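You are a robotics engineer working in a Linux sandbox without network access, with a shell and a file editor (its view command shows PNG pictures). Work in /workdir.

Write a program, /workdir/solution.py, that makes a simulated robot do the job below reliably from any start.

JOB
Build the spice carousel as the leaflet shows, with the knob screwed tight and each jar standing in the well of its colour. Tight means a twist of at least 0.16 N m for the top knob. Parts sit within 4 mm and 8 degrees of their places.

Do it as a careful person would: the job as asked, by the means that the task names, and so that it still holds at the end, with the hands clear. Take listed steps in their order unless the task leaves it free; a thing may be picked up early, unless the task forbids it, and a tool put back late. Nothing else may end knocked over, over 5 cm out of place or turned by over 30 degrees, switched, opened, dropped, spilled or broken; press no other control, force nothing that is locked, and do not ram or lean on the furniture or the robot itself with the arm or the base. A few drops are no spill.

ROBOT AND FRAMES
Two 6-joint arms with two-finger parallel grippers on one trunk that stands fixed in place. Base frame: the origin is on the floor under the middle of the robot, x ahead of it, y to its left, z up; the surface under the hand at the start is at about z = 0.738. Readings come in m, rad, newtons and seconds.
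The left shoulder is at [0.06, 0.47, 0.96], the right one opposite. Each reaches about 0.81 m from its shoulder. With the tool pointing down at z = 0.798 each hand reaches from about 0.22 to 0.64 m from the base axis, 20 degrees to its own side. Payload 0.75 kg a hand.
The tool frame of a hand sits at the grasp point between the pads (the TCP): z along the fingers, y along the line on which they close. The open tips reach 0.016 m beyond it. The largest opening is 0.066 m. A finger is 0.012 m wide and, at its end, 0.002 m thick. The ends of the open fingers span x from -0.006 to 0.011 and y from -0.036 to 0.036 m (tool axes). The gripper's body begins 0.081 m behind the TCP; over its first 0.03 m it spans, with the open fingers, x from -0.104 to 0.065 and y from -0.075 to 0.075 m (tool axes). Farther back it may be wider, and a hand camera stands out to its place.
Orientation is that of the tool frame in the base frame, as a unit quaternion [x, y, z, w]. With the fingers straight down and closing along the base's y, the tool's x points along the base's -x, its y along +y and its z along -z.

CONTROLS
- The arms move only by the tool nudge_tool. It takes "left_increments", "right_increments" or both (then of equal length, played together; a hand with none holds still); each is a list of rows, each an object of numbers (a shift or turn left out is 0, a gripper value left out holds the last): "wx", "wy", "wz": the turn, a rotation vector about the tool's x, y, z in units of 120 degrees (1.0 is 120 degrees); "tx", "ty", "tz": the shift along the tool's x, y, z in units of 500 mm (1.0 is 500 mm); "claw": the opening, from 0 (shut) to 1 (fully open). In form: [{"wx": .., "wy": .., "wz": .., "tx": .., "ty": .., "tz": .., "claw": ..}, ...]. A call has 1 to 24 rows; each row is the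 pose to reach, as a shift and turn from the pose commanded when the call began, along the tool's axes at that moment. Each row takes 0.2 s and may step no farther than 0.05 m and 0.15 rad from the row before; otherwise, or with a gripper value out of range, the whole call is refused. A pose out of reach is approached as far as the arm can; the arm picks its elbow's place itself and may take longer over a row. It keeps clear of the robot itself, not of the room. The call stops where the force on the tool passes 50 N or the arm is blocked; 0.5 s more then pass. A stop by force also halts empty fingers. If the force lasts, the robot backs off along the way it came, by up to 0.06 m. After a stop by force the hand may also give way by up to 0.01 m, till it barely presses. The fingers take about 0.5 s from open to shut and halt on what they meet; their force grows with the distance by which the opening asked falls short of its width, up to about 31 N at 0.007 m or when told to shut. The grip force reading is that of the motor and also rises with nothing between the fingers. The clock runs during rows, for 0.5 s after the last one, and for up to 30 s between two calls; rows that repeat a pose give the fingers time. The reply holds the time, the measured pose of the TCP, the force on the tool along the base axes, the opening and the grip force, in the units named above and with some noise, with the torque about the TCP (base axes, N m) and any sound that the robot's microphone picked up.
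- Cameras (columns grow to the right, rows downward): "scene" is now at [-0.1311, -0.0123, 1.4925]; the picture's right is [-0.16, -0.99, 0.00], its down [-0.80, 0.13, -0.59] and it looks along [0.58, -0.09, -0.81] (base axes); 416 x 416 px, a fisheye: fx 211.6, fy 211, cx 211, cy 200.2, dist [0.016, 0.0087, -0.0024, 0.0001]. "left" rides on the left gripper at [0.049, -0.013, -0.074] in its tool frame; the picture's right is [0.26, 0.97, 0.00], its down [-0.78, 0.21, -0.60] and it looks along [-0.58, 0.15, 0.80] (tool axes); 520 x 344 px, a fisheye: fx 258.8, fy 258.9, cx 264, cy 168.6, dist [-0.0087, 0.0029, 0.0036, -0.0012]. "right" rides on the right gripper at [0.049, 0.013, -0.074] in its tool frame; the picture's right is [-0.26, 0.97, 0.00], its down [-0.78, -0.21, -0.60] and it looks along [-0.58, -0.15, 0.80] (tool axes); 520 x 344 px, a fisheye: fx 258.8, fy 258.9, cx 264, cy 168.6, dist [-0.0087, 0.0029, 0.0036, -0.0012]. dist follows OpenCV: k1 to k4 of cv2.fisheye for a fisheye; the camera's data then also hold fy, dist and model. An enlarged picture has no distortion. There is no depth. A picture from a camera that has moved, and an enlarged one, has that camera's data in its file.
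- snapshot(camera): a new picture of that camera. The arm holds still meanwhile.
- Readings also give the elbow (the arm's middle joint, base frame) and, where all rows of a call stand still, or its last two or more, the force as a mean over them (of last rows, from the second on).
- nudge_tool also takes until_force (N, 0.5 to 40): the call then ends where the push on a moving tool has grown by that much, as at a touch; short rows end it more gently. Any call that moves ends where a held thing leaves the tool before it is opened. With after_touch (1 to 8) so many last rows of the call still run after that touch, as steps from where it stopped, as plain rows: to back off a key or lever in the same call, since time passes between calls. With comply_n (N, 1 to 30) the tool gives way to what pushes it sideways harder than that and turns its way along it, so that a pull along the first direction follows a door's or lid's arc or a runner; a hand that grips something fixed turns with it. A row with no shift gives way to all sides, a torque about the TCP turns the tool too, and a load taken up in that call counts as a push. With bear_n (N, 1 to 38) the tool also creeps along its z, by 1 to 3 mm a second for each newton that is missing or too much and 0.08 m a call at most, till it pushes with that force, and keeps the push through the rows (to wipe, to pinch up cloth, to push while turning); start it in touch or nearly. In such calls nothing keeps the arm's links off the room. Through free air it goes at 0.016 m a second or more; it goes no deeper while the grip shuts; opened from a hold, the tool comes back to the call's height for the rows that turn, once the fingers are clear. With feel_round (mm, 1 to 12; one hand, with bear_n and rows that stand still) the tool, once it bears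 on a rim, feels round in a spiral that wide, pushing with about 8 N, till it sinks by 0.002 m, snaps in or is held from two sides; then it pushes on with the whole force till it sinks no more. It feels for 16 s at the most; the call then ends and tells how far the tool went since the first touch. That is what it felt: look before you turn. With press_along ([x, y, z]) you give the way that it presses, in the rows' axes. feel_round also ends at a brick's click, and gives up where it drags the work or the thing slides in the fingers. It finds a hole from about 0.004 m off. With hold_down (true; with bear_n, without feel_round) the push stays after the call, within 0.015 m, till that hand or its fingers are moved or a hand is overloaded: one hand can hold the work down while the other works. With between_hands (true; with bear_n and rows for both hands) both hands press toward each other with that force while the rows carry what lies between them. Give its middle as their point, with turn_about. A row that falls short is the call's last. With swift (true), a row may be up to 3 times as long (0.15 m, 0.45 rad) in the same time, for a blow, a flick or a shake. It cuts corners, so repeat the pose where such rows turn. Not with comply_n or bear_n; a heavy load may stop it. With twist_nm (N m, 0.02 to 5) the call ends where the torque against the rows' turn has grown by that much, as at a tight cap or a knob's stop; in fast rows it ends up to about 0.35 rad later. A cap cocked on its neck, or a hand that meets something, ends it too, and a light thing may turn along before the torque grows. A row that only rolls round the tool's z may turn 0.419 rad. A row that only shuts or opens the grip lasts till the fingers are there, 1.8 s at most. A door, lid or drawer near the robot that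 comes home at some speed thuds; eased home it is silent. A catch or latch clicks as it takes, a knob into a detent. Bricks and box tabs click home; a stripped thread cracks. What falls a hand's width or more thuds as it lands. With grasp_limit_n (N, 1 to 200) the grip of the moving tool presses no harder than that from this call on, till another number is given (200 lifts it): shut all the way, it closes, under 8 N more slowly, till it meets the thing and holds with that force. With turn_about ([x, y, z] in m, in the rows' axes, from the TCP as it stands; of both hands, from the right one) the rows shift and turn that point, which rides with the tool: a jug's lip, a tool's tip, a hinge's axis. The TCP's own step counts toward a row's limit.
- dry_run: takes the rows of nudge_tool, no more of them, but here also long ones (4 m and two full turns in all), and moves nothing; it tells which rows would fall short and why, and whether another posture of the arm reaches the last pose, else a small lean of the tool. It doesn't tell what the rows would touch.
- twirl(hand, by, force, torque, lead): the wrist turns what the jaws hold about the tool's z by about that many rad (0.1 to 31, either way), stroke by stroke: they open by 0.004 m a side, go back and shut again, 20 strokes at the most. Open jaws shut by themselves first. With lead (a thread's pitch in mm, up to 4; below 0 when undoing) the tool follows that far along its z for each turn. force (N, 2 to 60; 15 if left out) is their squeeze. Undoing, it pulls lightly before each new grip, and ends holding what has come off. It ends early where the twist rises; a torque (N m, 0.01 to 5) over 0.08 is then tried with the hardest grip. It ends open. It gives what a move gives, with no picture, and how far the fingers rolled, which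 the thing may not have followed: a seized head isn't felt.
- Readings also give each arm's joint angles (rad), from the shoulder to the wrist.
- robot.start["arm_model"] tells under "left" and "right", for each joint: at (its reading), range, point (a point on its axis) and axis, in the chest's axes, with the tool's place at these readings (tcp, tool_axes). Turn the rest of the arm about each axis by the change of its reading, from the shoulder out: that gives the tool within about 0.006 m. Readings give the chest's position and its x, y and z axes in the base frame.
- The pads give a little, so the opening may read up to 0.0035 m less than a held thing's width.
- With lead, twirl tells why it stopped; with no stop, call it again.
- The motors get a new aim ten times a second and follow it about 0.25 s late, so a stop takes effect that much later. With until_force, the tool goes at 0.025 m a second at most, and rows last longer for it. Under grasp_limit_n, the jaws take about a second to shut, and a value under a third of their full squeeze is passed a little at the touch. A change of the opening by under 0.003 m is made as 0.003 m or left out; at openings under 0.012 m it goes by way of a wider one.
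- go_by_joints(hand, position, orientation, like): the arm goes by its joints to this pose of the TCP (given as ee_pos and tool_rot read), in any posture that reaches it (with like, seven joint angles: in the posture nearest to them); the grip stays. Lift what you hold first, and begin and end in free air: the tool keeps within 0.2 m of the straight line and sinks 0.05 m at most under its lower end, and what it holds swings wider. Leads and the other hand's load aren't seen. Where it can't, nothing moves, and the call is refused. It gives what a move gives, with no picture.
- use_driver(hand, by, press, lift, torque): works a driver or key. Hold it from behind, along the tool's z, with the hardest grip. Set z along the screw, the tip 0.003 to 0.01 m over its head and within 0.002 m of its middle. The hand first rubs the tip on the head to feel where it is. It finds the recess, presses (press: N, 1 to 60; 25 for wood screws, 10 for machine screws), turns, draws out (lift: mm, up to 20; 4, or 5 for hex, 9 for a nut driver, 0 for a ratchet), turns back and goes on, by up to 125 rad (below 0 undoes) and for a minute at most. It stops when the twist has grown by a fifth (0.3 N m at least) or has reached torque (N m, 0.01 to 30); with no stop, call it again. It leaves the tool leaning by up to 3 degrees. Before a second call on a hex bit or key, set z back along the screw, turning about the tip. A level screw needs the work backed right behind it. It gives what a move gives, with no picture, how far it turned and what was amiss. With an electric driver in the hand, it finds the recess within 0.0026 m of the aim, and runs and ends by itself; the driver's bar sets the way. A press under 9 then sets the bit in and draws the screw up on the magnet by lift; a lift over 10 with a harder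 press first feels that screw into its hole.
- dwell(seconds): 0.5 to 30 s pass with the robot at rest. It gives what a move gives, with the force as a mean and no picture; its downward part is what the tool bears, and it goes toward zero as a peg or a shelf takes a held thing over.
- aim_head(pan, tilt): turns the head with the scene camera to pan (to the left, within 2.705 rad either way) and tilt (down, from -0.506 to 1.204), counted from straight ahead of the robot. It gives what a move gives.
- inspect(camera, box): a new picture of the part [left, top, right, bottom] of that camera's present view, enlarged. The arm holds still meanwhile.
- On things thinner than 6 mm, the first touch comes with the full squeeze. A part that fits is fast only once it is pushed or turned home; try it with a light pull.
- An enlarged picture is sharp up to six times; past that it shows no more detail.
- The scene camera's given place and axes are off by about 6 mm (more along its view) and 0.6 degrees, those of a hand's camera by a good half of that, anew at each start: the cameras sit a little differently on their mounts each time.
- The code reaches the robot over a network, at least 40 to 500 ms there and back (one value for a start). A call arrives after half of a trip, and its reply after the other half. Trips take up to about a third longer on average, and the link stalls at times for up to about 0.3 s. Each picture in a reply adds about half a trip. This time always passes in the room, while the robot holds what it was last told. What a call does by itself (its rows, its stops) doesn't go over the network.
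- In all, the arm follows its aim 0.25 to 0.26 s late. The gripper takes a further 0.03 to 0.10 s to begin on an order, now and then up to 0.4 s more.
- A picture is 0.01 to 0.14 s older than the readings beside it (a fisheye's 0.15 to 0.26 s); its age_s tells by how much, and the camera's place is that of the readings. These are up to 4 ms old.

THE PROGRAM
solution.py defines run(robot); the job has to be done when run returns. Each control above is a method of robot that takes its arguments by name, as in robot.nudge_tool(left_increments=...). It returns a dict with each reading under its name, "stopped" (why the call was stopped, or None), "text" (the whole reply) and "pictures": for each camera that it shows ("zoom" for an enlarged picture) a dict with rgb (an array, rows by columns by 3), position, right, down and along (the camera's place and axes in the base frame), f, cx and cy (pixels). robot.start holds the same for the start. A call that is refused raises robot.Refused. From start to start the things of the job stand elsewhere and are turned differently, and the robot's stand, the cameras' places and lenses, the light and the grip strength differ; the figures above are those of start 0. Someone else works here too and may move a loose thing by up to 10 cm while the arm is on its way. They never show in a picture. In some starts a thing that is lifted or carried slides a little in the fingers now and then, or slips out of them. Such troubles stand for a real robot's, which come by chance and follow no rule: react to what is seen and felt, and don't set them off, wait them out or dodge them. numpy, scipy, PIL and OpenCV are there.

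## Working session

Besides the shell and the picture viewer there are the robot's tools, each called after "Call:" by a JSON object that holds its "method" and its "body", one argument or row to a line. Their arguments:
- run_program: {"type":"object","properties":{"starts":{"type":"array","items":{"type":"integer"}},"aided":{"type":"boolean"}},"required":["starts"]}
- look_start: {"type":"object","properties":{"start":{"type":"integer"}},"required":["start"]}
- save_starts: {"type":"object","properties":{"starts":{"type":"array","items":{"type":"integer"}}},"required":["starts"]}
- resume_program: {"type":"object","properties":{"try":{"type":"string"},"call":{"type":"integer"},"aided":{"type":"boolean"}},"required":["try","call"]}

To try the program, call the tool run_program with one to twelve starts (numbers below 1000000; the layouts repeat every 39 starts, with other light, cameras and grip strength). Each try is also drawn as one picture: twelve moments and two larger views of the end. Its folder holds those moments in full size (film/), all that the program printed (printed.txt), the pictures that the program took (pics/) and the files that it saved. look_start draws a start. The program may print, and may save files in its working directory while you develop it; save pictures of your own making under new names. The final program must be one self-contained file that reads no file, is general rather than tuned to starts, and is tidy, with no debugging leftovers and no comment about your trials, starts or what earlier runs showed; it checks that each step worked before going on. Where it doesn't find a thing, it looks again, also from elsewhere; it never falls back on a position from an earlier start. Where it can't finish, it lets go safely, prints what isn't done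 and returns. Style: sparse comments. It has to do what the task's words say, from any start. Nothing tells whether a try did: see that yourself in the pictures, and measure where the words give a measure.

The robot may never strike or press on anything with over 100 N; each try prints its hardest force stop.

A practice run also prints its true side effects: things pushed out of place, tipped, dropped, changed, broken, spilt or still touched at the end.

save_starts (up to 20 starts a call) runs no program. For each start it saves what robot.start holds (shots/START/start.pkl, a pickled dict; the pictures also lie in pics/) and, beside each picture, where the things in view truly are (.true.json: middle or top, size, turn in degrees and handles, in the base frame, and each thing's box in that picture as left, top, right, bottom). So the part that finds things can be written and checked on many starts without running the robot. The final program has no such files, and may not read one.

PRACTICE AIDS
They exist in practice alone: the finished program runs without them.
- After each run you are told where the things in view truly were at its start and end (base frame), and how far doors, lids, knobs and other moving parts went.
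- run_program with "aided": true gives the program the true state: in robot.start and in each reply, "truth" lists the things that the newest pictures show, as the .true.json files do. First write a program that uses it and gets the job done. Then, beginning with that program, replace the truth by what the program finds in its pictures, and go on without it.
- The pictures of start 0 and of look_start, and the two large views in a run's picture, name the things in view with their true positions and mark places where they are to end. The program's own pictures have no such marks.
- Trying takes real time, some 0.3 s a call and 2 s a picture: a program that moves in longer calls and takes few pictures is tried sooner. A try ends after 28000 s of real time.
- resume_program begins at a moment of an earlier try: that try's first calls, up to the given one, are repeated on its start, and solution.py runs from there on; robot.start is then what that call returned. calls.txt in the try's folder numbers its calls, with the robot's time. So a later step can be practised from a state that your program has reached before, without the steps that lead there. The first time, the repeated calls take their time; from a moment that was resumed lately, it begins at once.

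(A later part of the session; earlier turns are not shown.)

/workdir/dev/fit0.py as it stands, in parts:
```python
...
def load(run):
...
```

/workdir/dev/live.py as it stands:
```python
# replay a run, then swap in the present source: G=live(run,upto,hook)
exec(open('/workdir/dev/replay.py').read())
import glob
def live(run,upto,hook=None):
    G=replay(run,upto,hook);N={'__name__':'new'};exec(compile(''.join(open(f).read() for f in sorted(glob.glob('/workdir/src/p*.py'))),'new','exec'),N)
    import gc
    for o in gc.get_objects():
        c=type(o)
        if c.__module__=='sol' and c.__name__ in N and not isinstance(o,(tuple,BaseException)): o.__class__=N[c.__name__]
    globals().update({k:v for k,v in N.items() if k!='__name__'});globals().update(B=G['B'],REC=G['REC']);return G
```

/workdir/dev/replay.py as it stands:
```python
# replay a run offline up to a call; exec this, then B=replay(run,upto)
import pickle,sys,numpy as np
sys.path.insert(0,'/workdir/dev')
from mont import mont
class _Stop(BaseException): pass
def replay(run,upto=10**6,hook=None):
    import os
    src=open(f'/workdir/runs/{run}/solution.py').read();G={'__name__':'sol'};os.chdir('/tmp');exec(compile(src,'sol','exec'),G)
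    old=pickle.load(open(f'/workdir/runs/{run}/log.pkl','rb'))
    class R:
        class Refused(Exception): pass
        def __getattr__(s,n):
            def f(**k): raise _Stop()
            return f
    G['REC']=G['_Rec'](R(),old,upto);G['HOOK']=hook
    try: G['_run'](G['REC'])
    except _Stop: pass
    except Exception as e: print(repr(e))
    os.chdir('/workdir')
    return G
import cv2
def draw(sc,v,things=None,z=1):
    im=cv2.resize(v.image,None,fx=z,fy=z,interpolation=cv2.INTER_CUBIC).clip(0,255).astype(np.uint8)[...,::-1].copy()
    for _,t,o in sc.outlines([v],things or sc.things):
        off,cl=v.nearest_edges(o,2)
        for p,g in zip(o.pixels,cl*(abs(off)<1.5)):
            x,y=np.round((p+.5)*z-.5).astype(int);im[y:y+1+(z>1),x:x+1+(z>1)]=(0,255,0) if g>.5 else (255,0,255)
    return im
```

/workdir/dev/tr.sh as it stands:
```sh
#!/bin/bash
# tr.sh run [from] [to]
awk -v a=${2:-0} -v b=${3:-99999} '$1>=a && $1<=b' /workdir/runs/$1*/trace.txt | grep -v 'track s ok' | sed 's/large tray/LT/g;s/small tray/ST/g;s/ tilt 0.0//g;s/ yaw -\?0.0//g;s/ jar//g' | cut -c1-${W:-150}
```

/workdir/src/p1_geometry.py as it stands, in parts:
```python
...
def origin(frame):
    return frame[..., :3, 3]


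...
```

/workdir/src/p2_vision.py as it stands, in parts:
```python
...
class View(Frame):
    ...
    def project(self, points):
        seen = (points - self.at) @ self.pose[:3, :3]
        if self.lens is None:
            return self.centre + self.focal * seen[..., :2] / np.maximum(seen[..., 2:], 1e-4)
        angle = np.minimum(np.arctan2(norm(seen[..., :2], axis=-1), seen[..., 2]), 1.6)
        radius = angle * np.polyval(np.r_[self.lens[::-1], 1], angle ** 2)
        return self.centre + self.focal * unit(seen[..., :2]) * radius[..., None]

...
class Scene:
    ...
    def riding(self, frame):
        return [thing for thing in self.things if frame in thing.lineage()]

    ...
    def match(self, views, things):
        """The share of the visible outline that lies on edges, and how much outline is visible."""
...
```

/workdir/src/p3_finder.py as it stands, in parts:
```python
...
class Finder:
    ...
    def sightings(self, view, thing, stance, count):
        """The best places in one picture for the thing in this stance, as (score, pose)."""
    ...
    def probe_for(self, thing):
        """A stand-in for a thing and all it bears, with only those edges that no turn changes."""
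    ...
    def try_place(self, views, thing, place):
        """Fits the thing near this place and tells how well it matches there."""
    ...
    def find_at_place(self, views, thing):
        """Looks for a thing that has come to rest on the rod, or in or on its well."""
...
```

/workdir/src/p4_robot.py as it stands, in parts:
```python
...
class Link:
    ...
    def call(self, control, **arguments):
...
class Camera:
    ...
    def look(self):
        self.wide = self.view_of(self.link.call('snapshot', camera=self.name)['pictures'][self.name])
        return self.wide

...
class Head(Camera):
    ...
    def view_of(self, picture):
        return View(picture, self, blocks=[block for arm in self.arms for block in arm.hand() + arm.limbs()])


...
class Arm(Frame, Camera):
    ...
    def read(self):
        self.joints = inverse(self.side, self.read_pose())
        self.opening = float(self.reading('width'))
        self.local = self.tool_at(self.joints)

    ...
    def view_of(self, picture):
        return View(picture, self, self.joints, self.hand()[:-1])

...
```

Call:
{"method": "run_program", "body": {
  "starts": [2,3,4,5,6,7],
  "aided": true
}}

```text
start 2: the program ran to its end; ended at 1039 s after 649 calls; force stops 0; side effects: none; picture: runs/036_start2/film.png
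truly, at the start (base frame, m): carousel foot middle [0.469, 0.103, 0.843], turned -172.0 degrees; wooden column middle [0.547, -0.007, 0.77], turned 61.0 degrees; paprika jar middle [0.302, 0.534, 0.772], turned -24.0 degrees; turmeric jar middle [0.372, -0.164, 0.772], turned -35.0 degrees; oregano jar middle [0.422, 0.504, 0.772], turned 111.0 degrees; cumin jar middle [0.377, -0.305, 0.772], turned -155.0 degrees; ginger jar middle [0.327, -0.025, 0.772], turned -3.0 degrees; large carousel tray middle [0.572, 0.463, 0.756], turned 170.0 degrees; cayenne jar middle [0.478, -0.116, 0.772], turned 26.0 degrees; sumac jar middle [0.353, 0.246, 0.772], turned 169.0 degrees; cloves jar middle [0.333, 0.112, 0.772], turned 83.0 degrees; nutmeg jar middle [0.509, 0.334, 0.772], turned 99.0 degrees; small carousel tray middle [0.624, -0.224, 0.777], turned 0.0 degrees; top knob middle [0.483, -0.046, 0.75], turned 39.0 degrees; leaflet middle [0.77, 0.097, 0.873], turned -85.0 degrees
truly, at the end (base frame, m): carousel foot middle [0.365, 0.039, 0.843], turned -176.0 degrees; thrust bearing middle [0.609, 0.106, 0.745], turned 131.0 degrees; wooden column middle [0.547, -0.007, 0.77], turned 61.0 degrees; paprika jar middle [0.302, 0.534, 0.772], turned -24.0 degrees; turmeric jar middle [0.372, -0.164, 0.772], turned -35.0 degrees; oregano jar middle [0.422, 0.504, 0.772], turned 111.0 degrees; cumin jar middle [0.377, -0.305, 0.772], turned -155.0 degrees; ginger jar middle [0.349, -0.093, 0.772], turned -13.0 degrees; large carousel tray middle [0.517, 0.172, 0.756], turned 150.0 degrees; cayenne jar middle [0.478, -0.116, 0.772], turned 26.0 degrees; sumac jar middle [0.353, 0.246, 0.772], turned 169.0 degrees; cloves jar middle [0.386, 0.353, 0.772], turned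 113.0 degrees; nutmeg jar middle [0.509, 0.334, 0.772], turned 99.0 degrees; small carousel tray middle [0.624, -0.224, 0.777], turned 0.0 degrees; top knob middle [0.483, -0.046, 0.75], turned 39.0 degrees
Looking again, since the bearing is no longer where it was.
Looking again, since the bearing is no longer where it was.
Looking again, since there is no way to move the large tray.
Looking again, since there is no way to move the large tray.
Looking again, since there is no way to move the large tray.
Looking again, since there is no way to move the large tray.
[('build', 1811), ('_rec2', 1918)] RuntimeError('trouble')
calls 649 cpu 118

start 3: the program ran to its end; ended at 1054 s after 734 calls; force stops 0; side effects: none; picture: runs/036_start3/film.png
truly, at the start (base frame, m): carousel foot middle [0.48, -0.062, 0.836], turned -109.0 degrees; thrust bearing middle [0.347, -0.013, 0.739], turned 65.0 degrees; wooden column middle [0.502, -0.252, 0.763], turned -82.0 degrees; paprika jar middle [0.333, 0.294, 0.766], turned -123.0 degrees; turmeric jar middle [0.31, -0.479, 0.766], turned -117.0 degrees; oregano jar middle [0.619, 0.269, 0.766], turned 64.0 degrees; cumin jar middle [0.38, -0.262, 0.766], turned -115.0 degrees; ginger jar middle [0.286, -0.157, 0.766], turned 104.0 degrees; large carousel tray middle [0.528, 0.132, 0.75], turned -178.0 degrees; cayenne jar middle [0.417, -0.172, 0.766], turned 152.0 degrees; sumac jar middle [0.588, -0.151, 0.766], turned -21.0 degrees; cloves jar middle [0.32, 0.103, 0.766], turned -146.0 degrees; nutmeg jar middle [0.558, 0.303, 0.766], turned 178.0 degrees; small carousel tray middle [0.484, -0.45, 0.771], turned 126.0 degrees; top knob middle [0.361, -0.125, 0.743], turned -161.0 degrees
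truly, at the end (base frame, m): carousel foot middle [0.355, 0.006, 0.836], turned -107.0 degrees; wooden column middle [0.355, 0.006, 0.823], turned -14.0 degrees; paprika jar middle [0.379, 0.052, 0.799], turned -107.0 degrees; turmeric jar middle [0.319, 0.044, 0.799], turned -48.0 degrees; oregano jar middle [0.309, -0.018, 0.799], turned 103.0 degrees; cumin jar middle [0.363, -0.047, 0.799], turned -36.0 degrees; ginger jar middle [0.407, -0.003, 0.799], turned -177.0 degrees; large carousel tray middle [0.355, 0.006, 0.778], turned 153.0 degrees; cayenne jar middle [0.417, -0.172, 0.766], turned 152.0 degrees; sumac jar middle [0.588, -0.151, 0.766], turned -21.0 degrees; cloves jar middle [0.327, 0.148, 0.766], turned -136.0 degrees; nutmeg jar middle [0.558, 0.303, 0.766], turned 178.0 degrees; small carousel tray middle [0.484, -0.45, 0.771], turned 126.0 degrees; top knob middle [0.361, -0.125, 0.743], turned -161.0 degrees
Looking again, since the right arm stopped: stopped in row 24 (right hand): the held thing left the tool; the commanded pose is now the measured one.
Looking again, since the column is no longer where it was.
Looking again, since the column is no longer where it was.
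Looking again, since the column is no longer where it was.
Looking again, since the column is no longer where it was.
Looking again, since the column is no longer where it was.
[('build', 1811), ('_rec2', 1918)] RuntimeError('trouble')
calls 734 cpu 83

start 4: the program ran to its end; ended at 1798 s after 1218 calls; force stops 0; side effects: none; picture: runs/036_start4/film.png
truly, at the start (base frame, m): carousel foot middle [0.528, -0.014, 0.848], turned -90.0 degrees; thrust bearing middle [0.431, -0.156, 0.74], turned 26.0 degrees; wooden column middle [0.646, 0.046, 0.767], turned -80.0 degrees; paprika jar middle [0.297, 0.098, 0.77], turned -32.0 degrees; turmeric jar middle [0.455, -0.362, 0.77], turned 112.0 degrees; oregano jar middle [0.295, 0.238, 0.77], turned -167.0 degrees; cumin jar middle [0.432, -0.262, 0.77], turned 26.0 degrees; ginger jar middle [0.568, 0.111, 0.77], turned 126.0 degrees; large carousel tray middle [0.53, 0.366, 0.752], turned 176.0 degrees; cayenne jar middle [0.354, -0.21, 0.77], turned -103.0 degrees; sumac jar middle [0.593, -0.156, 0.77], turned -82.0 degrees; cloves jar middle [0.464, 0.162, 0.77], turned -10.0 degrees; nutmeg jar middle [0.299, 0.428, 0.77], turned -145.0 degrees; small carousel tray middle [0.616, -0.401, 0.775], turned -108.0 degrees; top knob middle [0.391, 0.02, 0.745], turned 101.0 degrees
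truly, at the end (base frame, m): carousel foot middle [0.371, -0.047, 0.848], turned -89.0 degrees; paprika jar middle [0.314, -0.032, 0.807], turned -38.0 degrees; turmeric jar middle [0.339, -0.096, 0.807], turned -165.0 degrees; oregano jar middle [0.407, -0.092, 0.807], turned -122.0 degrees; ginger jar middle [0.368, 0.011, 0.807], turned 89.0 degrees; large carousel tray middle [0.371, -0.047, 0.784], turned -105.0 degrees; cayenne jar middle [0.328, -0.074, 0.908], turned -94.0 degrees; sumac jar middle [0.396, -0.092, 0.908], turned -23.0 degrees; cloves jar middle [0.415, -0.023, 0.908], turned -50.0 degrees; nutmeg jar middle [0.345, -0.004, 0.908], turned -124.0 degrees; small carousel tray middle [0.371, -0.048, 0.908], turned -59.0 degrees; top knob middle [0.371, -0.047, 0.961], turned -70.0 degrees
Looking again, since the foot does not come to its place.
Looking again, since the blue jar is no longer where it was.
The carousel is built; the knob took 0.27 N m.
calls 1218 cpu 107

start 5: the program ran to its end; ended at 1543 s after 992 calls; force stops 0; side effects: none; picture: runs/036_start5/film.png
truly, at the start (base frame, m): carousel foot middle [0.443, 0.101, 0.844], turned -77.0 degrees; thrust bearing middle [0.607, 0.015, 0.743], turned 126.0 degrees; wooden column middle [0.551, 0.213, 0.769], turned -171.0 degrees; paprika jar middle [0.443, 0.309, 0.772], turned 145.0 degrees; turmeric jar middle [0.378, -0.179, 0.772], turned -152.0 degrees; oregano jar middle [0.343, 0.545, 0.772], turned 11.0 degrees; cumin jar middle [0.572, -0.103, 0.772], turned 70.0 degrees; ginger jar middle [0.301, 0.193, 0.772], turned -46.0 degrees; large carousel tray middle [0.499, 0.45, 0.755], turned 9.0 degrees; cayenne jar middle [0.503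, -0.023, 0.772], turned -94.0 degrees; sumac jar middle [0.329, -0.052, 0.772], turned -9.0 degrees; cloves jar middle [0.601, 0.126, 0.772], turned 72.0 degrees; nutmeg jar middle [0.287, 0.307, 0.772], turned 122.0 degrees; small carousel tray middle [0.508, -0.262, 0.776], turned 7.0 degrees; top knob middle [0.296, 0.076, 0.748], turned 174.0 degrees
truly, at the end (base frame, m): carousel foot middle [0.376, 0.076, 0.844], turned -71.0 degrees; wooden column middle [0.377, 0.076, 0.831], turned 170.0 degrees; paprika jar middle [0.332, 0.044, 0.806], turned 125.0 degrees; turmeric jar middle [0.393, 0.024, 0.806], turned -93.0 degrees; oregano jar middle [0.431, 0.075, 0.806], turned 13.0 degrees; ginger jar middle [0.332, 0.107, 0.806], turned -44.0 degrees; large carousel tray middle [0.377, 0.075, 0.784], turned -54.0 degrees; cayenne jar middle [0.379, 0.029, 0.899], turned -87.0 degrees; sumac jar middle [0.422, 0.079, 0.899], turned -19.0 degrees; cloves jar middle [0.374, 0.121, 0.899], turned 41.0 degrees; nutmeg jar middle [0.33, 0.073, 0.899], turned 152.0 degrees; small carousel tray middle [0.376, 0.076, 0.899], turned 3.0 degrees; top knob middle [0.376, 0.076, 0.948], turned -162.0 degrees
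The carousel is built; the knob took 0.28 N m.
calls 992 cpu 86

start 6: the program ran to its end; ended at 1258 s after 769 calls; force stops 0; side effects: none; picture: runs/036_start6/film.png
truly, at the start (base frame, m): carousel foot middle [0.445, -0.107, 0.851], turned 177.0 degrees; thrust bearing middle [0.422, 0.169, 0.742], turned -141.0 degrees; wooden column middle [0.481, -0.304, 0.77], turned 34.0 degrees; paprika jar middle [0.332, -0.246, 0.773], turned 11.0 degrees; turmeric jar middle [0.398, -0.36, 0.773], turned 30.0 degrees; oregano jar middle [0.635, 0.11, 0.773], turned -127.0 degrees; cumin jar middle [0.572, -0.279, 0.773], turned 133.0 degrees; ginger jar middle [0.307, -0.102, 0.773], turned 36.0 degrees; large carousel tray middle [0.573, 0.253, 0.755], turned 175.0 degrees; cayenne jar middle [0.475, -0.228, 0.773], turned -85.0 degrees; sumac jar middle [0.341, 0.031, 0.773], turned 49.0 degrees; cloves jar middle [0.582, -0.034, 0.773], turned 86.0 degrees; nutmeg jar middle [0.305, 0.298, 0.773], turned 8.0 degrees; small carousel tray middle [0.574, -0.449, 0.778], turned 139.0 degrees; top knob middle [0.442, 0.089, 0.748], turned 56.0 degrees
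truly, at the end (base frame, m): carousel foot middle [0.351, -0.033, 0.851], turned 158.0 degrees; wooden column middle [0.351, -0.033, 0.837], turned 27.0 degrees; paprika jar middle [0.394, 0.007, 0.81], turned -5.0 degrees; turmeric jar middle [0.326, 0.02, 0.81], turned 15.0 degrees; oregano jar middle [0.293, -0.041, 0.81], turned -115.0 degrees; cumin jar middle [0.338, -0.092, 0.809], turned -125.0 degrees; ginger jar middle [0.402, -0.062, 0.81], turned 112.0 degrees; large carousel tray middle [0.35, -0.033, 0.787], turned 133.0 degrees; cayenne jar middle [0.475, -0.228, 0.773], turned -85.0 degrees; sumac jar middle [0.463, 0.107, 0.773], turned 73.0 degrees; cloves jar middle [0.582, -0.034, 0.773], turned 86.0 degrees; nutmeg jar middle [0.305, 0.298, 0.773], turned 8.0 degrees; small carousel tray middle [0.351, -0.033, 0.91], turned -160.0 degrees; top knob middle [0.317, 0.191, 0.748], turned 133.0 degrees
Looking again, since the right arm stopped: stopped in row 7 (right hand): the held thing left the tool; the commanded pose is now the measured one.
Looking again, since the left hand is held up.
Looking again, since the right hand is held up.
Looking again, since the right hand is held up.
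Looking again, since the right hand is held up.
Looking again, since the right hand is held up.
[('build', 1811), ('_rec2', 1918)] RuntimeError('trouble')
calls 769 cpu 97

start 7: the program ran to its end; ended at 1559 s after 1074 calls; force stops 0; side effects: none; picture: runs/036_start7/film.png
truly, at the start (base frame, m): carousel foot middle [0.482, -0.048, 0.839], turned -108.0 degrees; thrust bearing middle [0.62, -0.102, 0.739], turned 7.0 degrees; wooden column middle [0.596, -0.028, 0.764], turned -172.0 degrees; paprika jar middle [0.354, 0.356, 0.767], turned 61.0 degrees; turmeric jar middle [0.334, -0.315, 0.767], turned -78.0 degrees; oregano jar middle [0.353, 0.278, 0.767], turned 60.0 degrees; cumin jar middle [0.584, -0.28, 0.767], turned -76.0 degrees; ginger jar middle [0.372, -0.213, 0.767], turned -26.0 degrees; large carousel tray middle [0.616, 0.276, 0.751], turned -63.0 degrees; cayenne jar middle [0.467, -0.17, 0.767], turned 50.0 degrees; sumac jar middle [0.509, 0.081, 0.767], turned -51.0 degrees; cloves jar middle [0.37, 0.177, 0.767], turned -165.0 degrees; nutmeg jar middle [0.433, 0.144, 0.767], turned 3.0 degrees; small carousel tray middle [0.539, -0.424, 0.772], turned 82.0 degrees; top knob middle [0.337, -0.13, 0.744], turned 156.0 degrees
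truly, at the end (base frame, m): carousel foot middle [0.385, -0.07, 0.839], turned -100.0 degrees; paprika jar middle [0.333, -0.053, 0.801], turned -12.0 degrees; turmeric jar middle [0.354, -0.113, 0.801], turned -9.0 degrees; oregano jar middle [0.416, -0.113, 0.801], turned 90.0 degrees; ginger jar middle [0.385, -0.016, 0.801], turned -1.0 degrees; large carousel tray middle [0.385, -0.07, 0.78], turned -108.0 degrees; cayenne jar middle [0.394, -0.024, 0.894], turned 43.0 degrees; sumac jar middle [0.341, -0.06, 0.894], turned -37.0 degrees; cloves jar middle [0.375, -0.114, 0.894], turned -156.0 degrees; nutmeg jar middle [0.431, -0.08, 0.894], turned 103.0 degrees; small carousel tray middle [0.385, -0.07, 0.894], turned 168.0 degrees; top knob middle [0.385, -0.07, 0.943], turned -11.0 degrees
Looking again, since the right arm stopped: stopped in row 7 (right hand): the held thing left the tool; the commanded pose is now the measured one.
Looking again, since the place of the white jar is out of reach.
Looking again, since the place of the white jar is out of reach.
Looking again, since the place of the white jar is out of reach.
Looking again, since the place of the white jar is out of reach.
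Looking again, since the place of the white jar is out of reach.
[('build', 1811), ('_rec2', 1918)] RuntimeError('trouble')
calls 1074 cpu 149
```

```bash
cd /workdir; for s in 2 3 4 6 7; do echo == $s; grep -h 'TROUBLE\|FOUND\|MISSING\|SOUND' runs/036_start$s/trace.txt | cut -c1-130 | head -12; done; dev/tr.sh 036_start2 | grep -v 'track\|settle\|shut\|slide\|review' | cut -c1-110 | head -60
```

```text
== 2
172  MISSING large tray
183   MISSING large tray
464   TROUBLE the bearing is no longer where it was
477   MISSING large tray
609   TROUBLE the bearing is no longer where it was
622   FOUND bearing [0.61 0.11 0.74] |T [0.7 0.1 -1.2] 0
622   TROUBLE there is no way to move the large tray
631   TROUBLE there is no way to move the large tray
640   TROUBLE there is no way to move the large tray
649   TROUBLE there is no way to move the large tray
== 3
633   TROUBLE the right arm stopped: stopped in row 24 (right hand): the held thing left the tool; the commanded pose is now the m
647   FOUND column [0.23 0.38 0.73] |T [-120.2 370.7 -59.4] 0
654   TROUBLE the column is no longer where it was
674   TROUBLE the column is no longer where it was
694   TROUBLE the column is no longer where it was
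714   TROUBLE the column is no longer where it was
734   TROUBLE the column is no longer where it was
== 4
289  TROUBLE the foot does not come to its place
680   TROUBLE the blue jar is no longer where it was
693   FOUND blue jar [0.53 -0.31 0.74] |T [-1.1 5.2 1.6] 0
== 6
166  TROUBLE the right arm stopped: stopped in row 7 (right hand): the held thing left the tool; the commanded pose is now the mea
180   FOUND foot [0.38 -0.06 0.74] |T [-3. 3.4 0.3] 0
213   TROUBLE the left hand is held up
697    TROUBLE the right hand is held up
721    TROUBLE the right hand is held up
745    TROUBLE the right hand is held up
769    TROUBLE the right hand is held up
== 7
635   SOUND heard: thud
635   TROUBLE the right arm stopped: stopped in row 7 (right hand): the held thing left the tool; the commanded pose is now the me
648   FOUND small tray [0.53 -0.42 0.73] |T [-2.1 -2.4 -0.7] 0
1035  FOUND white jar [0.39 -0.02 0.78] |T [1.6 -2.2 10.8] 0
1035  TROUBLE the place of the white jar is out of reach
1047  TROUBLE the place of the white jar is out of reach
1056  TROUBLE the place of the white jar is out of reach
1065  TROUBLE the place of the white jar is out of reach
1074  TROUBLE the place of the white jar is out of reach
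0 first_survey
172  MISSING LT
172  survey
183   MISSING LT
339 place_foot
339  clear_away white
339   grip white right lean 14 at [0.328, -0.025, 0.739] cost 0.1
358   set_down white right lean 14 at [0.35, -0.092, 0.739] cost 0.1
373  clear_away black
373   grip black left lean 0 at [0.334, 0.112, 0.739] cost 0.1
394   set_down black left lean 0 at [0.386, 0.352, 0.739] cost 0.2
409  grip foot left lean 49 at [0.471, 0.102, 0.739] cost 0.7
430  grip foot right lean 49 at [0.381, 0.057, 0.739] cost 0.7
453 bring bearing
453  grip bearing left lean 49 at [0.61, 0.421, 0.739] cost 0.8
464   TROUBLE the bearing is no longer where it was
464 recover
466  survey
477   MISSING LT
572 bring bearing
572  clear_away LT
572   grip LT left lean 14 at [0.575, 0.468, 0.739] cost 0.1
590   set_down LT left lean 14 at [0.518, 0.172, 0.739] cost 0.1
604 bring bearing
604  grip bearing left lean 49 at [0.608, 0.42, 0.739] cost 1.0
609   TROUBLE the bearing is no longer where it was
609 recover
611  survey
622   FOUND bearing [0.61 0.11 0.74] |T [0.7 0.1 -1.2] 0
622 bring bearing
622  clear_away LT
622   TROUBLE there is no way to move the LT
622 recover
622  survey
631 bring bearing
631  clear_away LT
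631   TROUBLE there is no way to move the LT
631 recover
631  survey
640 bring bearing
640  clear_away LT
640   TROUBLE there is no way to move the LT
640 recover
640  survey
649 bring bearing
649  clear_away LT
649   TROUBLE there is no way to move the LT
```

```bash
cd /workdir && cat >> dev/live.py <<'EOF'
def head_views(G,a,b=None):
    """head zoom views in calls a..b, with the present calibration"""
    return [B.head.view_of(e[2]['pictures']['zoom']) for e in G['REC'].old[a:b or a+8] if e[0]=='inspect']
def crop(v,t,z=2,r=120,things=None):
    x,y=(v.project(t.middle)*z).astype(int);return np.pad(draw(B.scene,v,things or [t],z),((r*3,r*3),(r*3,r*3),(0,0)))[y+2*r:y+4*r,x+2*r:x+4*r]
def bestv(V,t): return min(V,key=lambda v:norm(v.project(t.middle)-v.size/2))
def show(ims,n=4):
    h=max(i.shape[0] for i in ims);w=max(i.shape[1] for i in ims);ims=[np.pad(i,((0,h-i.shape[0]),(0,w-i.shape[1]),(0,0))) for i in ims];n=min(n,len(ims));ims+=[ims[0]*0]*(-len(ims)%n)
    cv2.imwrite('/tmp/m.png',np.vstack([np.hstack(ims[k:k+n]) for k in range(0,len(ims),n)]))
EOF
cat > /tmp/v.py <<'EOF'
exec(open('/workdir/dev/live.py').read())
G=live('036_start2',15)
sc=B.scene;f=B.finder;V=head_views(G,0,15);print(len(V),sc.foot.scale,V[0].size)
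for t in sc.kit: print(t.name,t.known and (t.at,np.round(sc.match(V,[t]),2)))
t=sc.parts['large tray']
for o in sc.kit[1:]: o.parent=None
pr=f.probe_for(t)
seen=sorted([(a,b,i) for i,v in enumerate(V) for a,b in f.sightings(v,pr,np.eye(4),9)],key=lambda x:-x[0]);ims=[]
for a,b,i in seen[:6]:
    m=f.try_place(V,t,b);print(round(a,2),i,origin(b),t.middle,m);ims.append(crop(V[i],t,2,170))
show(ims,3)
EOF
python3 /tmp/v.py
```

```text
8 0.9368032048280419 [416 416]
foot (array([0.47, 0.09, 0.74]), array([0.94, 2.36]))
bearing (array([0.61, 0.41, 0.74]), array([0.78, 3.  ]))
large tray False
column (array([ 0.55, -0.02,  0.74]), array([0.96, 4.  ]))
small tray (array([ 0.62, -0.24,  0.74]), array([0.76, 2.23]))
knob (array([ 0.48, -0.06,  0.74]), array([0.94, 3.08]))
red jar (array([0.31, 0.52, 0.74]), array([0.97, 1.  ]))
yellow jar (array([ 0.37, -0.17,  0.74]), array([0.94, 2.05]))
green jar (array([0.43, 0.49, 0.74]), array([0.97, 2.  ]))
blue jar (array([ 0.38, -0.31,  0.74]), array([0.9 , 3.19]))
white jar (array([ 0.33, -0.03,  0.74]), array([0.91, 2.  ]))
orange jar (array([ 0.48, -0.13,  0.74]), array([0.96, 2.  ]))
purple jar (array([0.36, 0.24, 0.74]), array([0.91, 2.84]))
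black jar (array([0.34, 0.1 , 0.74]), array([0.81, 1.11]))
pink jar (array([0.51, 0.32, 0.74]), array([0.88, 3.7 ]))
0.52 4 [0.58 0.45 0.74] [0.58 0.45 0.76] 0.5827269305853792
0.48 0 [0.57 0.45 0.74] [0.58 0.45 0.76] 0.5852100784037557
0.39 2 [ 0.63 -0.24  0.74] [ 0.63 -0.24  0.76] 0.4053754059912176
0.36 6 [ 0.62 -0.24  0.74] [ 0.63 -0.24  0.76] 0.4045565707072818
0.35 1 [0.58 0.45 0.74] [0.58 0.45 0.76] 0.5822473011523568
0.27 7 [ 0.63 -0.23  0.74] [ 0.63 -0.23  0.76] 0.49681125035756196
```

View /tmp/m.png

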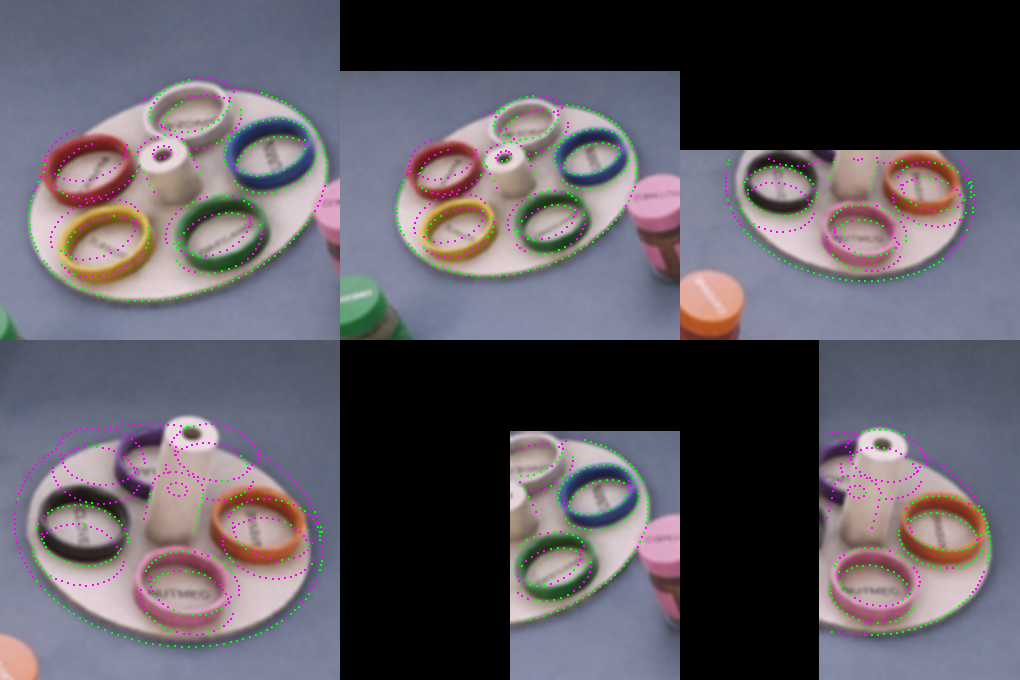

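```bash
cd /workdir && W=200 dev/tr.sh 036_start3 618 647 | cut -c1-170; W=300 dev/tr.sh 036_start7 | grep review | cut -c1-260; cat > /tmp/v.py <<'EOF'
exec(open('/workdir/dev/live.py').read())
G=live('036_start3',647)
sc=B.scene;f=B.finder;V=head_views(G,637,647);t=sc.parts['column'];print(sc.match(V,[t]),len(V))
ims=[crop(bestv(V,t),t,2,170)];t.parent=None;f.find_at_place(V,t);print(t.known,t.at,sc.match(V,[t]));ims+=[crop(bestv(V,t),t,2,170)]
pickle.dump(ims,open('/tmp/i.pkl','wb'))
EOF
cat > /tmp/v2.py <<'EOF'
exec(open('/workdir/dev/live.py').read())
G=live('036_start7',1034)
sc=B.scene;f=B.finder;V=head_views(G,1026,1034);t=sc.jars['white'];print(sc.match(V,[t]),len(V))
ims=[crop(bestv(V,t),t,2,170,sc.riding(sc.foot))]
show(pickle.load(open('/tmp/i.pkl','rb'))+ims)
EOF
python3 /tmp/v.py & python3 /tmp/v2.py; wait
```

```text
618   slide [-0.9 -0.3 -2.5] F [4.8 7.8 2.9] 4.0 h 60.3 |T [-0.5 -0.9 0.9] 0
620   track r ok m 0.78 sh 0.7 ; column [-0.9 -0.3 0.9] tilt 0.8 h 61.3 |T [-1.3 -1.6 1.9] 0
622   slide [0.4 1.6 3.1] F [6.5 11.3 4.] 8.0 h 57.6 |T [-1.9 -1.9 -1.8] 0
624   track r ok m 0.79 sh 0.6 ; column [0.1 1.4 3.8] tilt 0.8 h 61.3 |T [-1.6 -1. 1.9] 0
626   slide [0.1 1.5 1.1] F [7.4 11.3 7.3] 12.0 h 56.8 |T [-1.6 -1.7 -2.6] 0
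628   track r ok m 0.76 sh 0.6 ; column [-0.2 0.5 4.4] tilt 0.8 h 61.2 |T [-1.5 -1.4 1.8] 0
630   slide [1.1 3.5 4.5] F [6.2 11.5 10.5] 16.0 h 53.4 |T [-1.8 -2.7 -6.] 0
632   track r ok m 0.83 sh 0.6 ; column [1.1 2.2 8.5] tilt 3.5 h 61.9 |T [-1.9 -2.1 2.5] 0
633   TROUBLE the right arm stopped: stopped in row 24 (right hand): the held thing left the tool; the commanded pose is now the measured one
633 recover
636  slide [-0.7 -0. 2.4] F [4.9 10.5 -4.5]
636  survey
647   review foo 0.66/16.0 bea 0.00/0.0 lar 0.67/14.9 sma 0.84/1.9 kno 0.98/1.0 red 0.85/3.1 yel 0.91/2.0 gre 0.85/2.0 blu 0.52/3.1 whi 0.68/3.4 ora 0.90/2.3 pur 0.88/1.7
647   FOUND column [0.23 0.38 0.73] |T [-120.2 370.7 -59.4] 0
647 bring column
647  grip column left lean 27 at [0.235, 0.377, 0.735] cost 0.9
144  review foo 0.91/10.3 bea 0.82/8.6 lar 0.74/9.6 col 0.92/12.8 sma 0.80/7.1 kno 0.96/5.4 red 0.82/8.0 yel 0.95/8.6 gre 0.87/11.0 blu 0.86/12.4 whi 0.93/10.4 ora 0.90/10.7 pur 0.82/11.3 bla 0.90/8.3 pin 0.86/9.4
648   review foo 0.68/16.2 bea 0.00/0.0 lar 0.67/13.8 col 0.76/2.1 kno 0.99/4.0 red 0.55/2.2 yel 0.49/1.8 gre 0.64/2.0 blu 0.86/2.7 whi 0.59/4.0 ora 0.94/2.3 pur 0.92/2.6 bla 0.95/1.9 pin 0.89/2.0
856   review foo 0.73/7.7 bea 0.00/0.0 lar 0.69/3.5 col 0.00/0.0 sma 0.74/2.2 kno 0.83/2.0 red 0.68/1.0 yel 0.68/0.6 gre 0.00/0.0 blu 0.00/0.0 whi 0.36/1.3 ora 0.87/1.7 pur 0.93/2.6 bla 0.95/1.9 pin 0.89/2.0
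1035  review foo 0.77/16.6 bea 0.00/0.0 lar 0.70/3.5 col 0.00/0.0 sma 0.79/11.1 kno 0.80/2.0 red 0.75/1.0 yel 0.65/0.6 gre 0.00/0.0 blu 0.00/0.0 whi 0.33/1.3 ora 0.86/3.7 pur 0.76/2.5 bla 0.85/2.0 pin 0.83/1.5
1047   review foo 0.79/16.2 bea 0.00/0.0 lar 0.77/3.1 col 0.00/0.0 sma 0.79/11.1 kno 0.80/2.0 red 0.75/1.0 yel 0.70/0.6 gre 0.00/0.0 blu 0.00/0.0 whi 0.90/0.9 ora 0.87/3.7 pur 0.76/2.5 bla 0.85/2.0 pin 0.82/1.5
1056   review foo 0.79/16.2 bea 0.00/0.0 lar 0.77/3.1 col 0.00/0.0 sma 0.79/11.1 kno 0.80/2.0 red 0.72/1.0 yel 0.69/0.6 gre 0.00/0.0 blu 0.00/0.0 whi 0.89/0.9 ora 0.86/3.7 pur 0.76/2.5 bla 0.85/2.0 pin 0.82/1.5
1065   review foo 0.78/16.2 bea 0.00/0.0 lar 0.76/3.1 col 0.00/0.0 sma 0.79/11.1 kno 0.80/2.0 red 0.70/1.0 yel 0.70/0.6 gre 0.00/0.0 blu 0.00/0.0 whi 0.90/0.9 ora 0.87/3.7 pur 0.77/2.5 bla 0.85/2.0 pin 0.81/1.5
1074   review foo 0.79/16.2 bea 0.00/0.0 lar 0.77/3.1 col 0.00/0.0 sma 0.80/11.1 kno 0.80/2.0 red 0.70/1.0 yel 0.69/0.6 gre 0.00/0.0 blu 0.00/0.0 whi 0.92/0.9 ora 0.87/3.7 pur 0.77/2.5 bla 0.85/2.0 pin 0.84/1.5
Looking again, since the right arm stopped: stopped in row 24 (right hand): the held thing left the tool; the commanded pose is now the measured one.
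(np.float64(0.7442332663301943), np.float64(1.0)) 8
True [0.35 0.   0.79] (np.float64(0.8527510043817178), np.float64(3.179910044977511))
Looking again, since the right arm stopped: stopped in row 7 (right hand): the held thing left the tool; the commanded pose is now the measured one.
(np.float64(0.38887628986234496), np.float64(1.273604826546003)) 7
```

View /tmp/m.png

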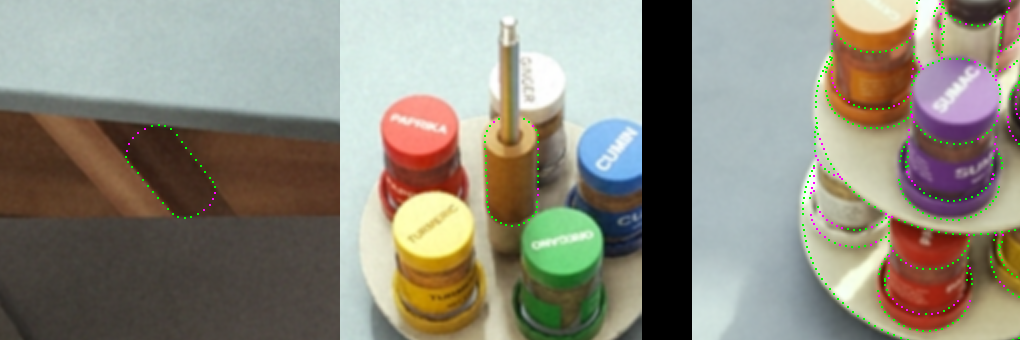

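```bash
cd /workdir && W=130 dev/tr.sh 036_start6 145 250 | grep -v review; W=130 dev/tr.sh 036_start6 680 700;  W=130 dev/tr.sh 036_start4 | awk '$1>130 && $1<290' | grep 'grip\|slide' | head -14
```

```text
145    track l ok m 0.81 sh 0.9 ; purple [-0.3 0.1 0.2] tilt 0.5 h 26.1 |T [-4.8 3.3 -0.] 0
147    slide [-0. -0.9 -0.4] F [-0.8 2.9 5.4] h 0.4 |T [-4.1 4. 0.3] 0
152    track l ok m 0.92 sh 1.0 ; purple [-0.6 0.2 0.] h 0.0 |T [-4.1 3.2 -0.1] 0
152  grip foot right lean 49 at [0.442, -0.104, 0.737] cost 0.7
159   track r ok m 0.78 sh 0.7 ; foot [0.1 -1.7 0.] h 0.0 |T [-2.8 1.8 0.3] 0
160   settle 1 [-0.4 -0.3 -0.4]
162   track r ok m 0.86 sh 0.6 ; foot [1.4 0.1 0.] h 0.0 |T [-1.4 1.9 0.3] 0
163   settle 1 [0.9 -0.1 0.]
164   shut 0.0101 33.4
165  slide [-34.7 32.7 3.5] F [5.8 -14. -2.3] h -3.5 |T [-7.2 4.8 -3.2] 0
166  TROUBLE the right arm stopped: stopped in row 7 (right hand): the held thing left the tool; the commanded pose is now the mea
166 recover
169  slide [0.8 1.9 2.9] F [2.8 9.5 -5.3]
169  survey
180   FOUND foot [0.38 -0.06 0.74] |T [-3. 3.4 0.3] 0
180 place_foot
180  grip foot left lean 49 at [0.383, -0.059, 0.737] cost 0.7
186   track l ok m 0.92 sh 0.8 ; foot [0.7 0.2 0.] h -0.0 |T [-2.3 3.7 0.3] 0
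189   settle 3 [1.7 0.2 1.4]
191   track l ok m 0.88 sh 0.6 ; foot [0.8 0.1 0.] h -0.0 |T [-1.5 3.8 0.3] 0
192   settle 1 [0.6 1. 2.2]
193   shut 0.0101 33.4
194  slide [0.1 2.6 0.1] F [6.8 -16. -9.2] h -0.1 |T [-5.1 3.5 0.2] 0
199  track l ok m 0.91 sh 0.7 ; foot [2.3 -0.1 0.] h 0.0 |T [-2.3 2.9 0.3] 0
199 bring bearing
199  grip bearing left lean 49 at [0.417, 0.171, 0.737] cost 0.8
206   track l ok m 0.80 sh 1.0 ; bearing [0.2 -1.7 0.] h 0.0 |T [-4.9 0.7 0.7] 0
207   settle 1 [0.2 -0.6 3.3]
209   track l ok m 0.81 sh 1.0 ; bearing [0.1 0.4 0.] h 0.0 |T [-4.9 1.1 0.7] 0
213   TROUBLE the left hand is held up
213 recover
215  slide [8.7 4.4 3.9] F [5.6 -2. -6.3]
215  survey
226 bring bearing
226  grip bearing left lean 49 at [0.417, 0.171, 0.737] cost 1.1
232   track l ok m 0.77 sh 1.0 ; bearing [0.2 -1.5 0.] h 0.0 |T [-4.8 0.8 0.7] 0
236   settle 4 [-0.3 0.5 0.6]
238   track l ok m 0.79 sh 1.0 ; bearing [-0.3 0.1 0.] h 0.0 |T [-5.1 1. 0.7] 0
241   settle 3 [-0.4 -0.4 -1.1]
242   shut 0.042 33.4
245  track l ok m 0.80 sh 0.8 ; bearing [0.5 -0.4 0.7] tilt 0.2 h 23.6 |T [-4.5 2.5 1.3] 0
245  insert bearing left lean 49 at [0.351, -0.035, 0.759] cost 2.1
681     slide [0.4 1.1 -0.7] F [0.7 -0.9 2.2] h 0.7 |T [-5.4 3.8 0.6] 0
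686     track l ok m 0.95 sh 1.0 ; purple [-0.3 -0.7 -0.] h -0.0 |T [-4.8 3.8 -0.1] 0
686   grip knob right lean 49 at [0.311, 0.194, 0.737] cost 0.9
693    track r ok m 0.67 sh 1.0 ; knob [-3.6 -7.3 0.] h 0.0 |T [-9.9 -4. -0.3] 0
697    TROUBLE the right hand is held up
697 recover
699  slide [13.4 10. -20.2] F [2.1 10.6 -6.1]
699  survey
134   grip knob left lean 14 at [0.389, 0.023, 0.736] cost 0.1
158    slide [0. 0.4 -2.] F [2.4 -1.7 2.9] h 2.0 |T [0. 2.5 -0.5] 1
163  grip foot left lean 49 at [0.527, -0.01, 0.736] cost 0.7
178  slide [-48.1 -35.2 2.1] F [14.1 -3.6 -9.4] h -2.1 |T [-5.1 3.7 -0.2] 0
179  slide [-42. -31.7 2.] F [3.5 19. 4.4] h -2.0 |T [-5.4 2.7 -0.2] 0
180  slide [-41.8 -31.7 2.1] F [3. 19.3 4.1] h -2.0 |T [-5.9 1.1 -0.2] 0
185  grip foot left lean 49 at [0.409, -0.0, 0.736] cost 0.7
200  slide [-41.8 -30.9 0.2] F [2.1 20.1 6.3] h -0.2 |T [-1.7 3.2 1.7] 0
201  slide [-40.7 -30.9 0.2] F [1.9 18.5 5.4] h -0.2 |T [-1.5 2.6 1.7] 0
202  slide [-40.8 -30.8 0.1] F [1.8 19.4 3.9] h -0.1 |T [-2. 2.8 1.8] 0
207  grip foot left lean 49 at [0.402, -0.001, 0.736] cost 0.7
220  slide [-38.9 -27.7 0.2] F [11.5 5.3 -4.1] h -0.2 |T [-1.6 1.5 1.6] 0
221  slide [-29.2 -18.7 0.2] F [11.4 0.9 -1.9] h -0.2 |T [-1.5 0.4 1.7] 0
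222  slide [-29.2 -18.8 0.1] F [13.8 -1.5 -4.8] h -0.1 |T [-1.7 -0.1 1.7] 0
```

```bash
cd /workdir && cat > dev/tx.py <<'EOF'
import pickle,sys,glob,numpy as np
s,l=pickle.load(open(glob.glob(f'/workdir/runs/{sys.argv[1]}*/log.pkl')[0],'rb'))
for r in sys.argv[2:]:
    a,b=map(int,(r+'-'+r).split('-')[:2])
    for i in range(a-1,b):
        n,k,e=l[i]
        if n in('nudge_tool','go_by_joints'):
            h=k.get('hand') or list(k)[0].split('_')[0]
            print(i+1,n[:2],h[0],len(k.get(h+'_increments',[])),*([e] if isinstance(e,str) else [e[h+'_ee_pos'],np.delete(e[h+'_joint angles'],2).tolist(),e[h+'_wrist_force'],e['text'].split('head pan')[1].partition('\n')[2][:260]]))
EOF
python3 dev/tx.py 036_start6 165-166 207-215 690-699; python3 dev/tx.py 036_start4 178-180 200-201; ls runs/036_start6/pics | tail -4
```

```text
165 nu r 21 [0.3784, -0.0561, 0.7832] [1.215, 0.845, 1.478, -1.084, 1.056, 2.091] [5.8, -14.0, -2.3] 
166 nu r 9 [0.3542, -0.0336, 0.7861] [1.276, 0.874, 1.4, -1.03, 1.122, 2.07] [-0.8, -4.6, 1.6] stopped in row 7 (right hand): the held thing left the tool; the commanded pose is now the measured one
207 nu l 8 [0.4329, 0.1955, 0.7659] [0.307, 0.773, 1.691, 1.051, 1.03, -2.377] [-5.9, 3.1, 3.7] 
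210 nu l 4 [0.4279, 0.1815, 0.7525] [0.342, 0.806, 1.686, 1.091, 0.997, -2.388] [-6.5, 7.8, 11.5] 
211 nu l 1 [0.428, 0.1815, 0.7524] [0.342, 0.808, 1.684, 1.091, 0.997, -2.386] [-6.1, 9.6, 11.5] 
212 nu l 1 [0.4283, 0.1814, 0.7524] [0.342, 0.808, 1.684, 1.093, 0.995, -2.386] [-4.4, 10.4, 13.1] 
213 nu l 1 [0.429, 0.1809, 0.7523] [0.34, 0.808, 1.682, 1.094, 0.997, -2.384] [-7.2, 10.9, 13.5] 
215 nu l 6 [0.4296, 0.2012, 0.7714] [0.297, 0.756, 1.703, 1.035, 1.049, -2.363] [5.6, -2.0, -6.3] 
690 nu r 17 [0.2656, 0.1537, 0.8061] [1.361, 0.885, 1.281, -1.152, 0.401, 1.384] [1.9, 11.9, -7.2] 
694 nu r 6 [0.273, 0.1603, 0.7957] [1.347, 0.93, 1.229, -1.134, 0.387, 1.356] [-2.3, -9.8, 4.3] 
695 nu r 4 [0.2728, 0.1604, 0.7954] [1.347, 0.93, 1.229, -1.134, 0.386, 1.356] [-2.4, -8.5, 4.1] 
696 nu r 4 [0.2726, 0.1596, 0.795] [1.349, 0.929, 1.234, -1.141, 0.386, 1.365] [-2.2, -10.1, 5.2] 
697 nu r 4 [0.272, 0.1587, 0.7954] [1.349, 0.925, 1.239, -1.147, 0.386, 1.372] [-3.0, -10.1, 4.3] 
699 nu r 6 [0.2418, 0.1289, 0.8391] [1.391, 0.73, 1.468, -1.22, 0.393, 1.484] [2.1, 10.6, -6.1] 
178 nu l 5 [0.404, 0.0069, 0.774] [1.162, 0.881, 1.395, -1.133, 0.817, 1.946] [14.1, -3.6, -9.4] 
179 nu l 13 [0.3975, 0.0021, 0.7737] [1.19, 0.929, 1.299, -1.054, 0.93, 1.925] [3.5, 19.0, 4.4] 
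180 nu l 10 [0.397, 0.0003, 0.7733] [1.201, 0.977, 1.196, -0.993, 1.037, 1.909] [3.0, 19.3, 4.1] 
200 nu l 11 [0.3982, 0.0016, 0.7783] [1.19, 0.923, 1.295, -1.054, 0.941, 1.948] [2.1, 20.1, 6.3] 
201 nu l 10 [0.3966, 0.0003, 0.7779] [1.203, 0.97, 1.199, -0.997, 1.045, 1.951] [1.9, 18.5, 5.4] 
796_scene.json
796_scene.png
798_right.json
798_right.png
```

```bash
cd /workdir && cat > dev/pics.py <<'EOF'
# pics.py run call... : the first picture at or after each call
import pickle,sys,glob,numpy as np,cv2
ims=[]
for a in sys.argv[1:]:
    if '_' in a: s,l=pickle.load(open(glob.glob(f'/workdir/runs/{a}/log.pkl')[0],'rb'));continue
    i=next(i for i in range(int(a)-1,len(l)) if l[i][0] in('snapshot','inspect'));im=list(l[i][2]['pictures'].values())[0]['rgb'][...,::-1]
    if im.shape[1]==416 and l[i][0]=='snapshot': im=im[70:290,70:346]
    im=cv2.resize(im,None,fx=560/im.shape[1],fy=560/im.shape[1],interpolation=cv2.INTER_CUBIC);cv2.putText(im,str(i+1),(5,20),0,.6,(0,255,255),2);ims.append(im)
n=min(3,len(ims));h=max(i.shape[0] for i in ims);ims=[np.pad(i,((0,h-i.shape[0]),(0,0),(0,0))) for i in ims];ims+=[ims[0]*0]*(-len(ims)%n)
cv2.imwrite('/tmp/m.png',np.vstack([np.hstack(ims[k:k+n]) for k in range(0,len(ims),n)]))
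EOF
python3 dev/pics.py 036_start6 204 209 691 693 036_start4 184 195
```

```text
(no output)
```

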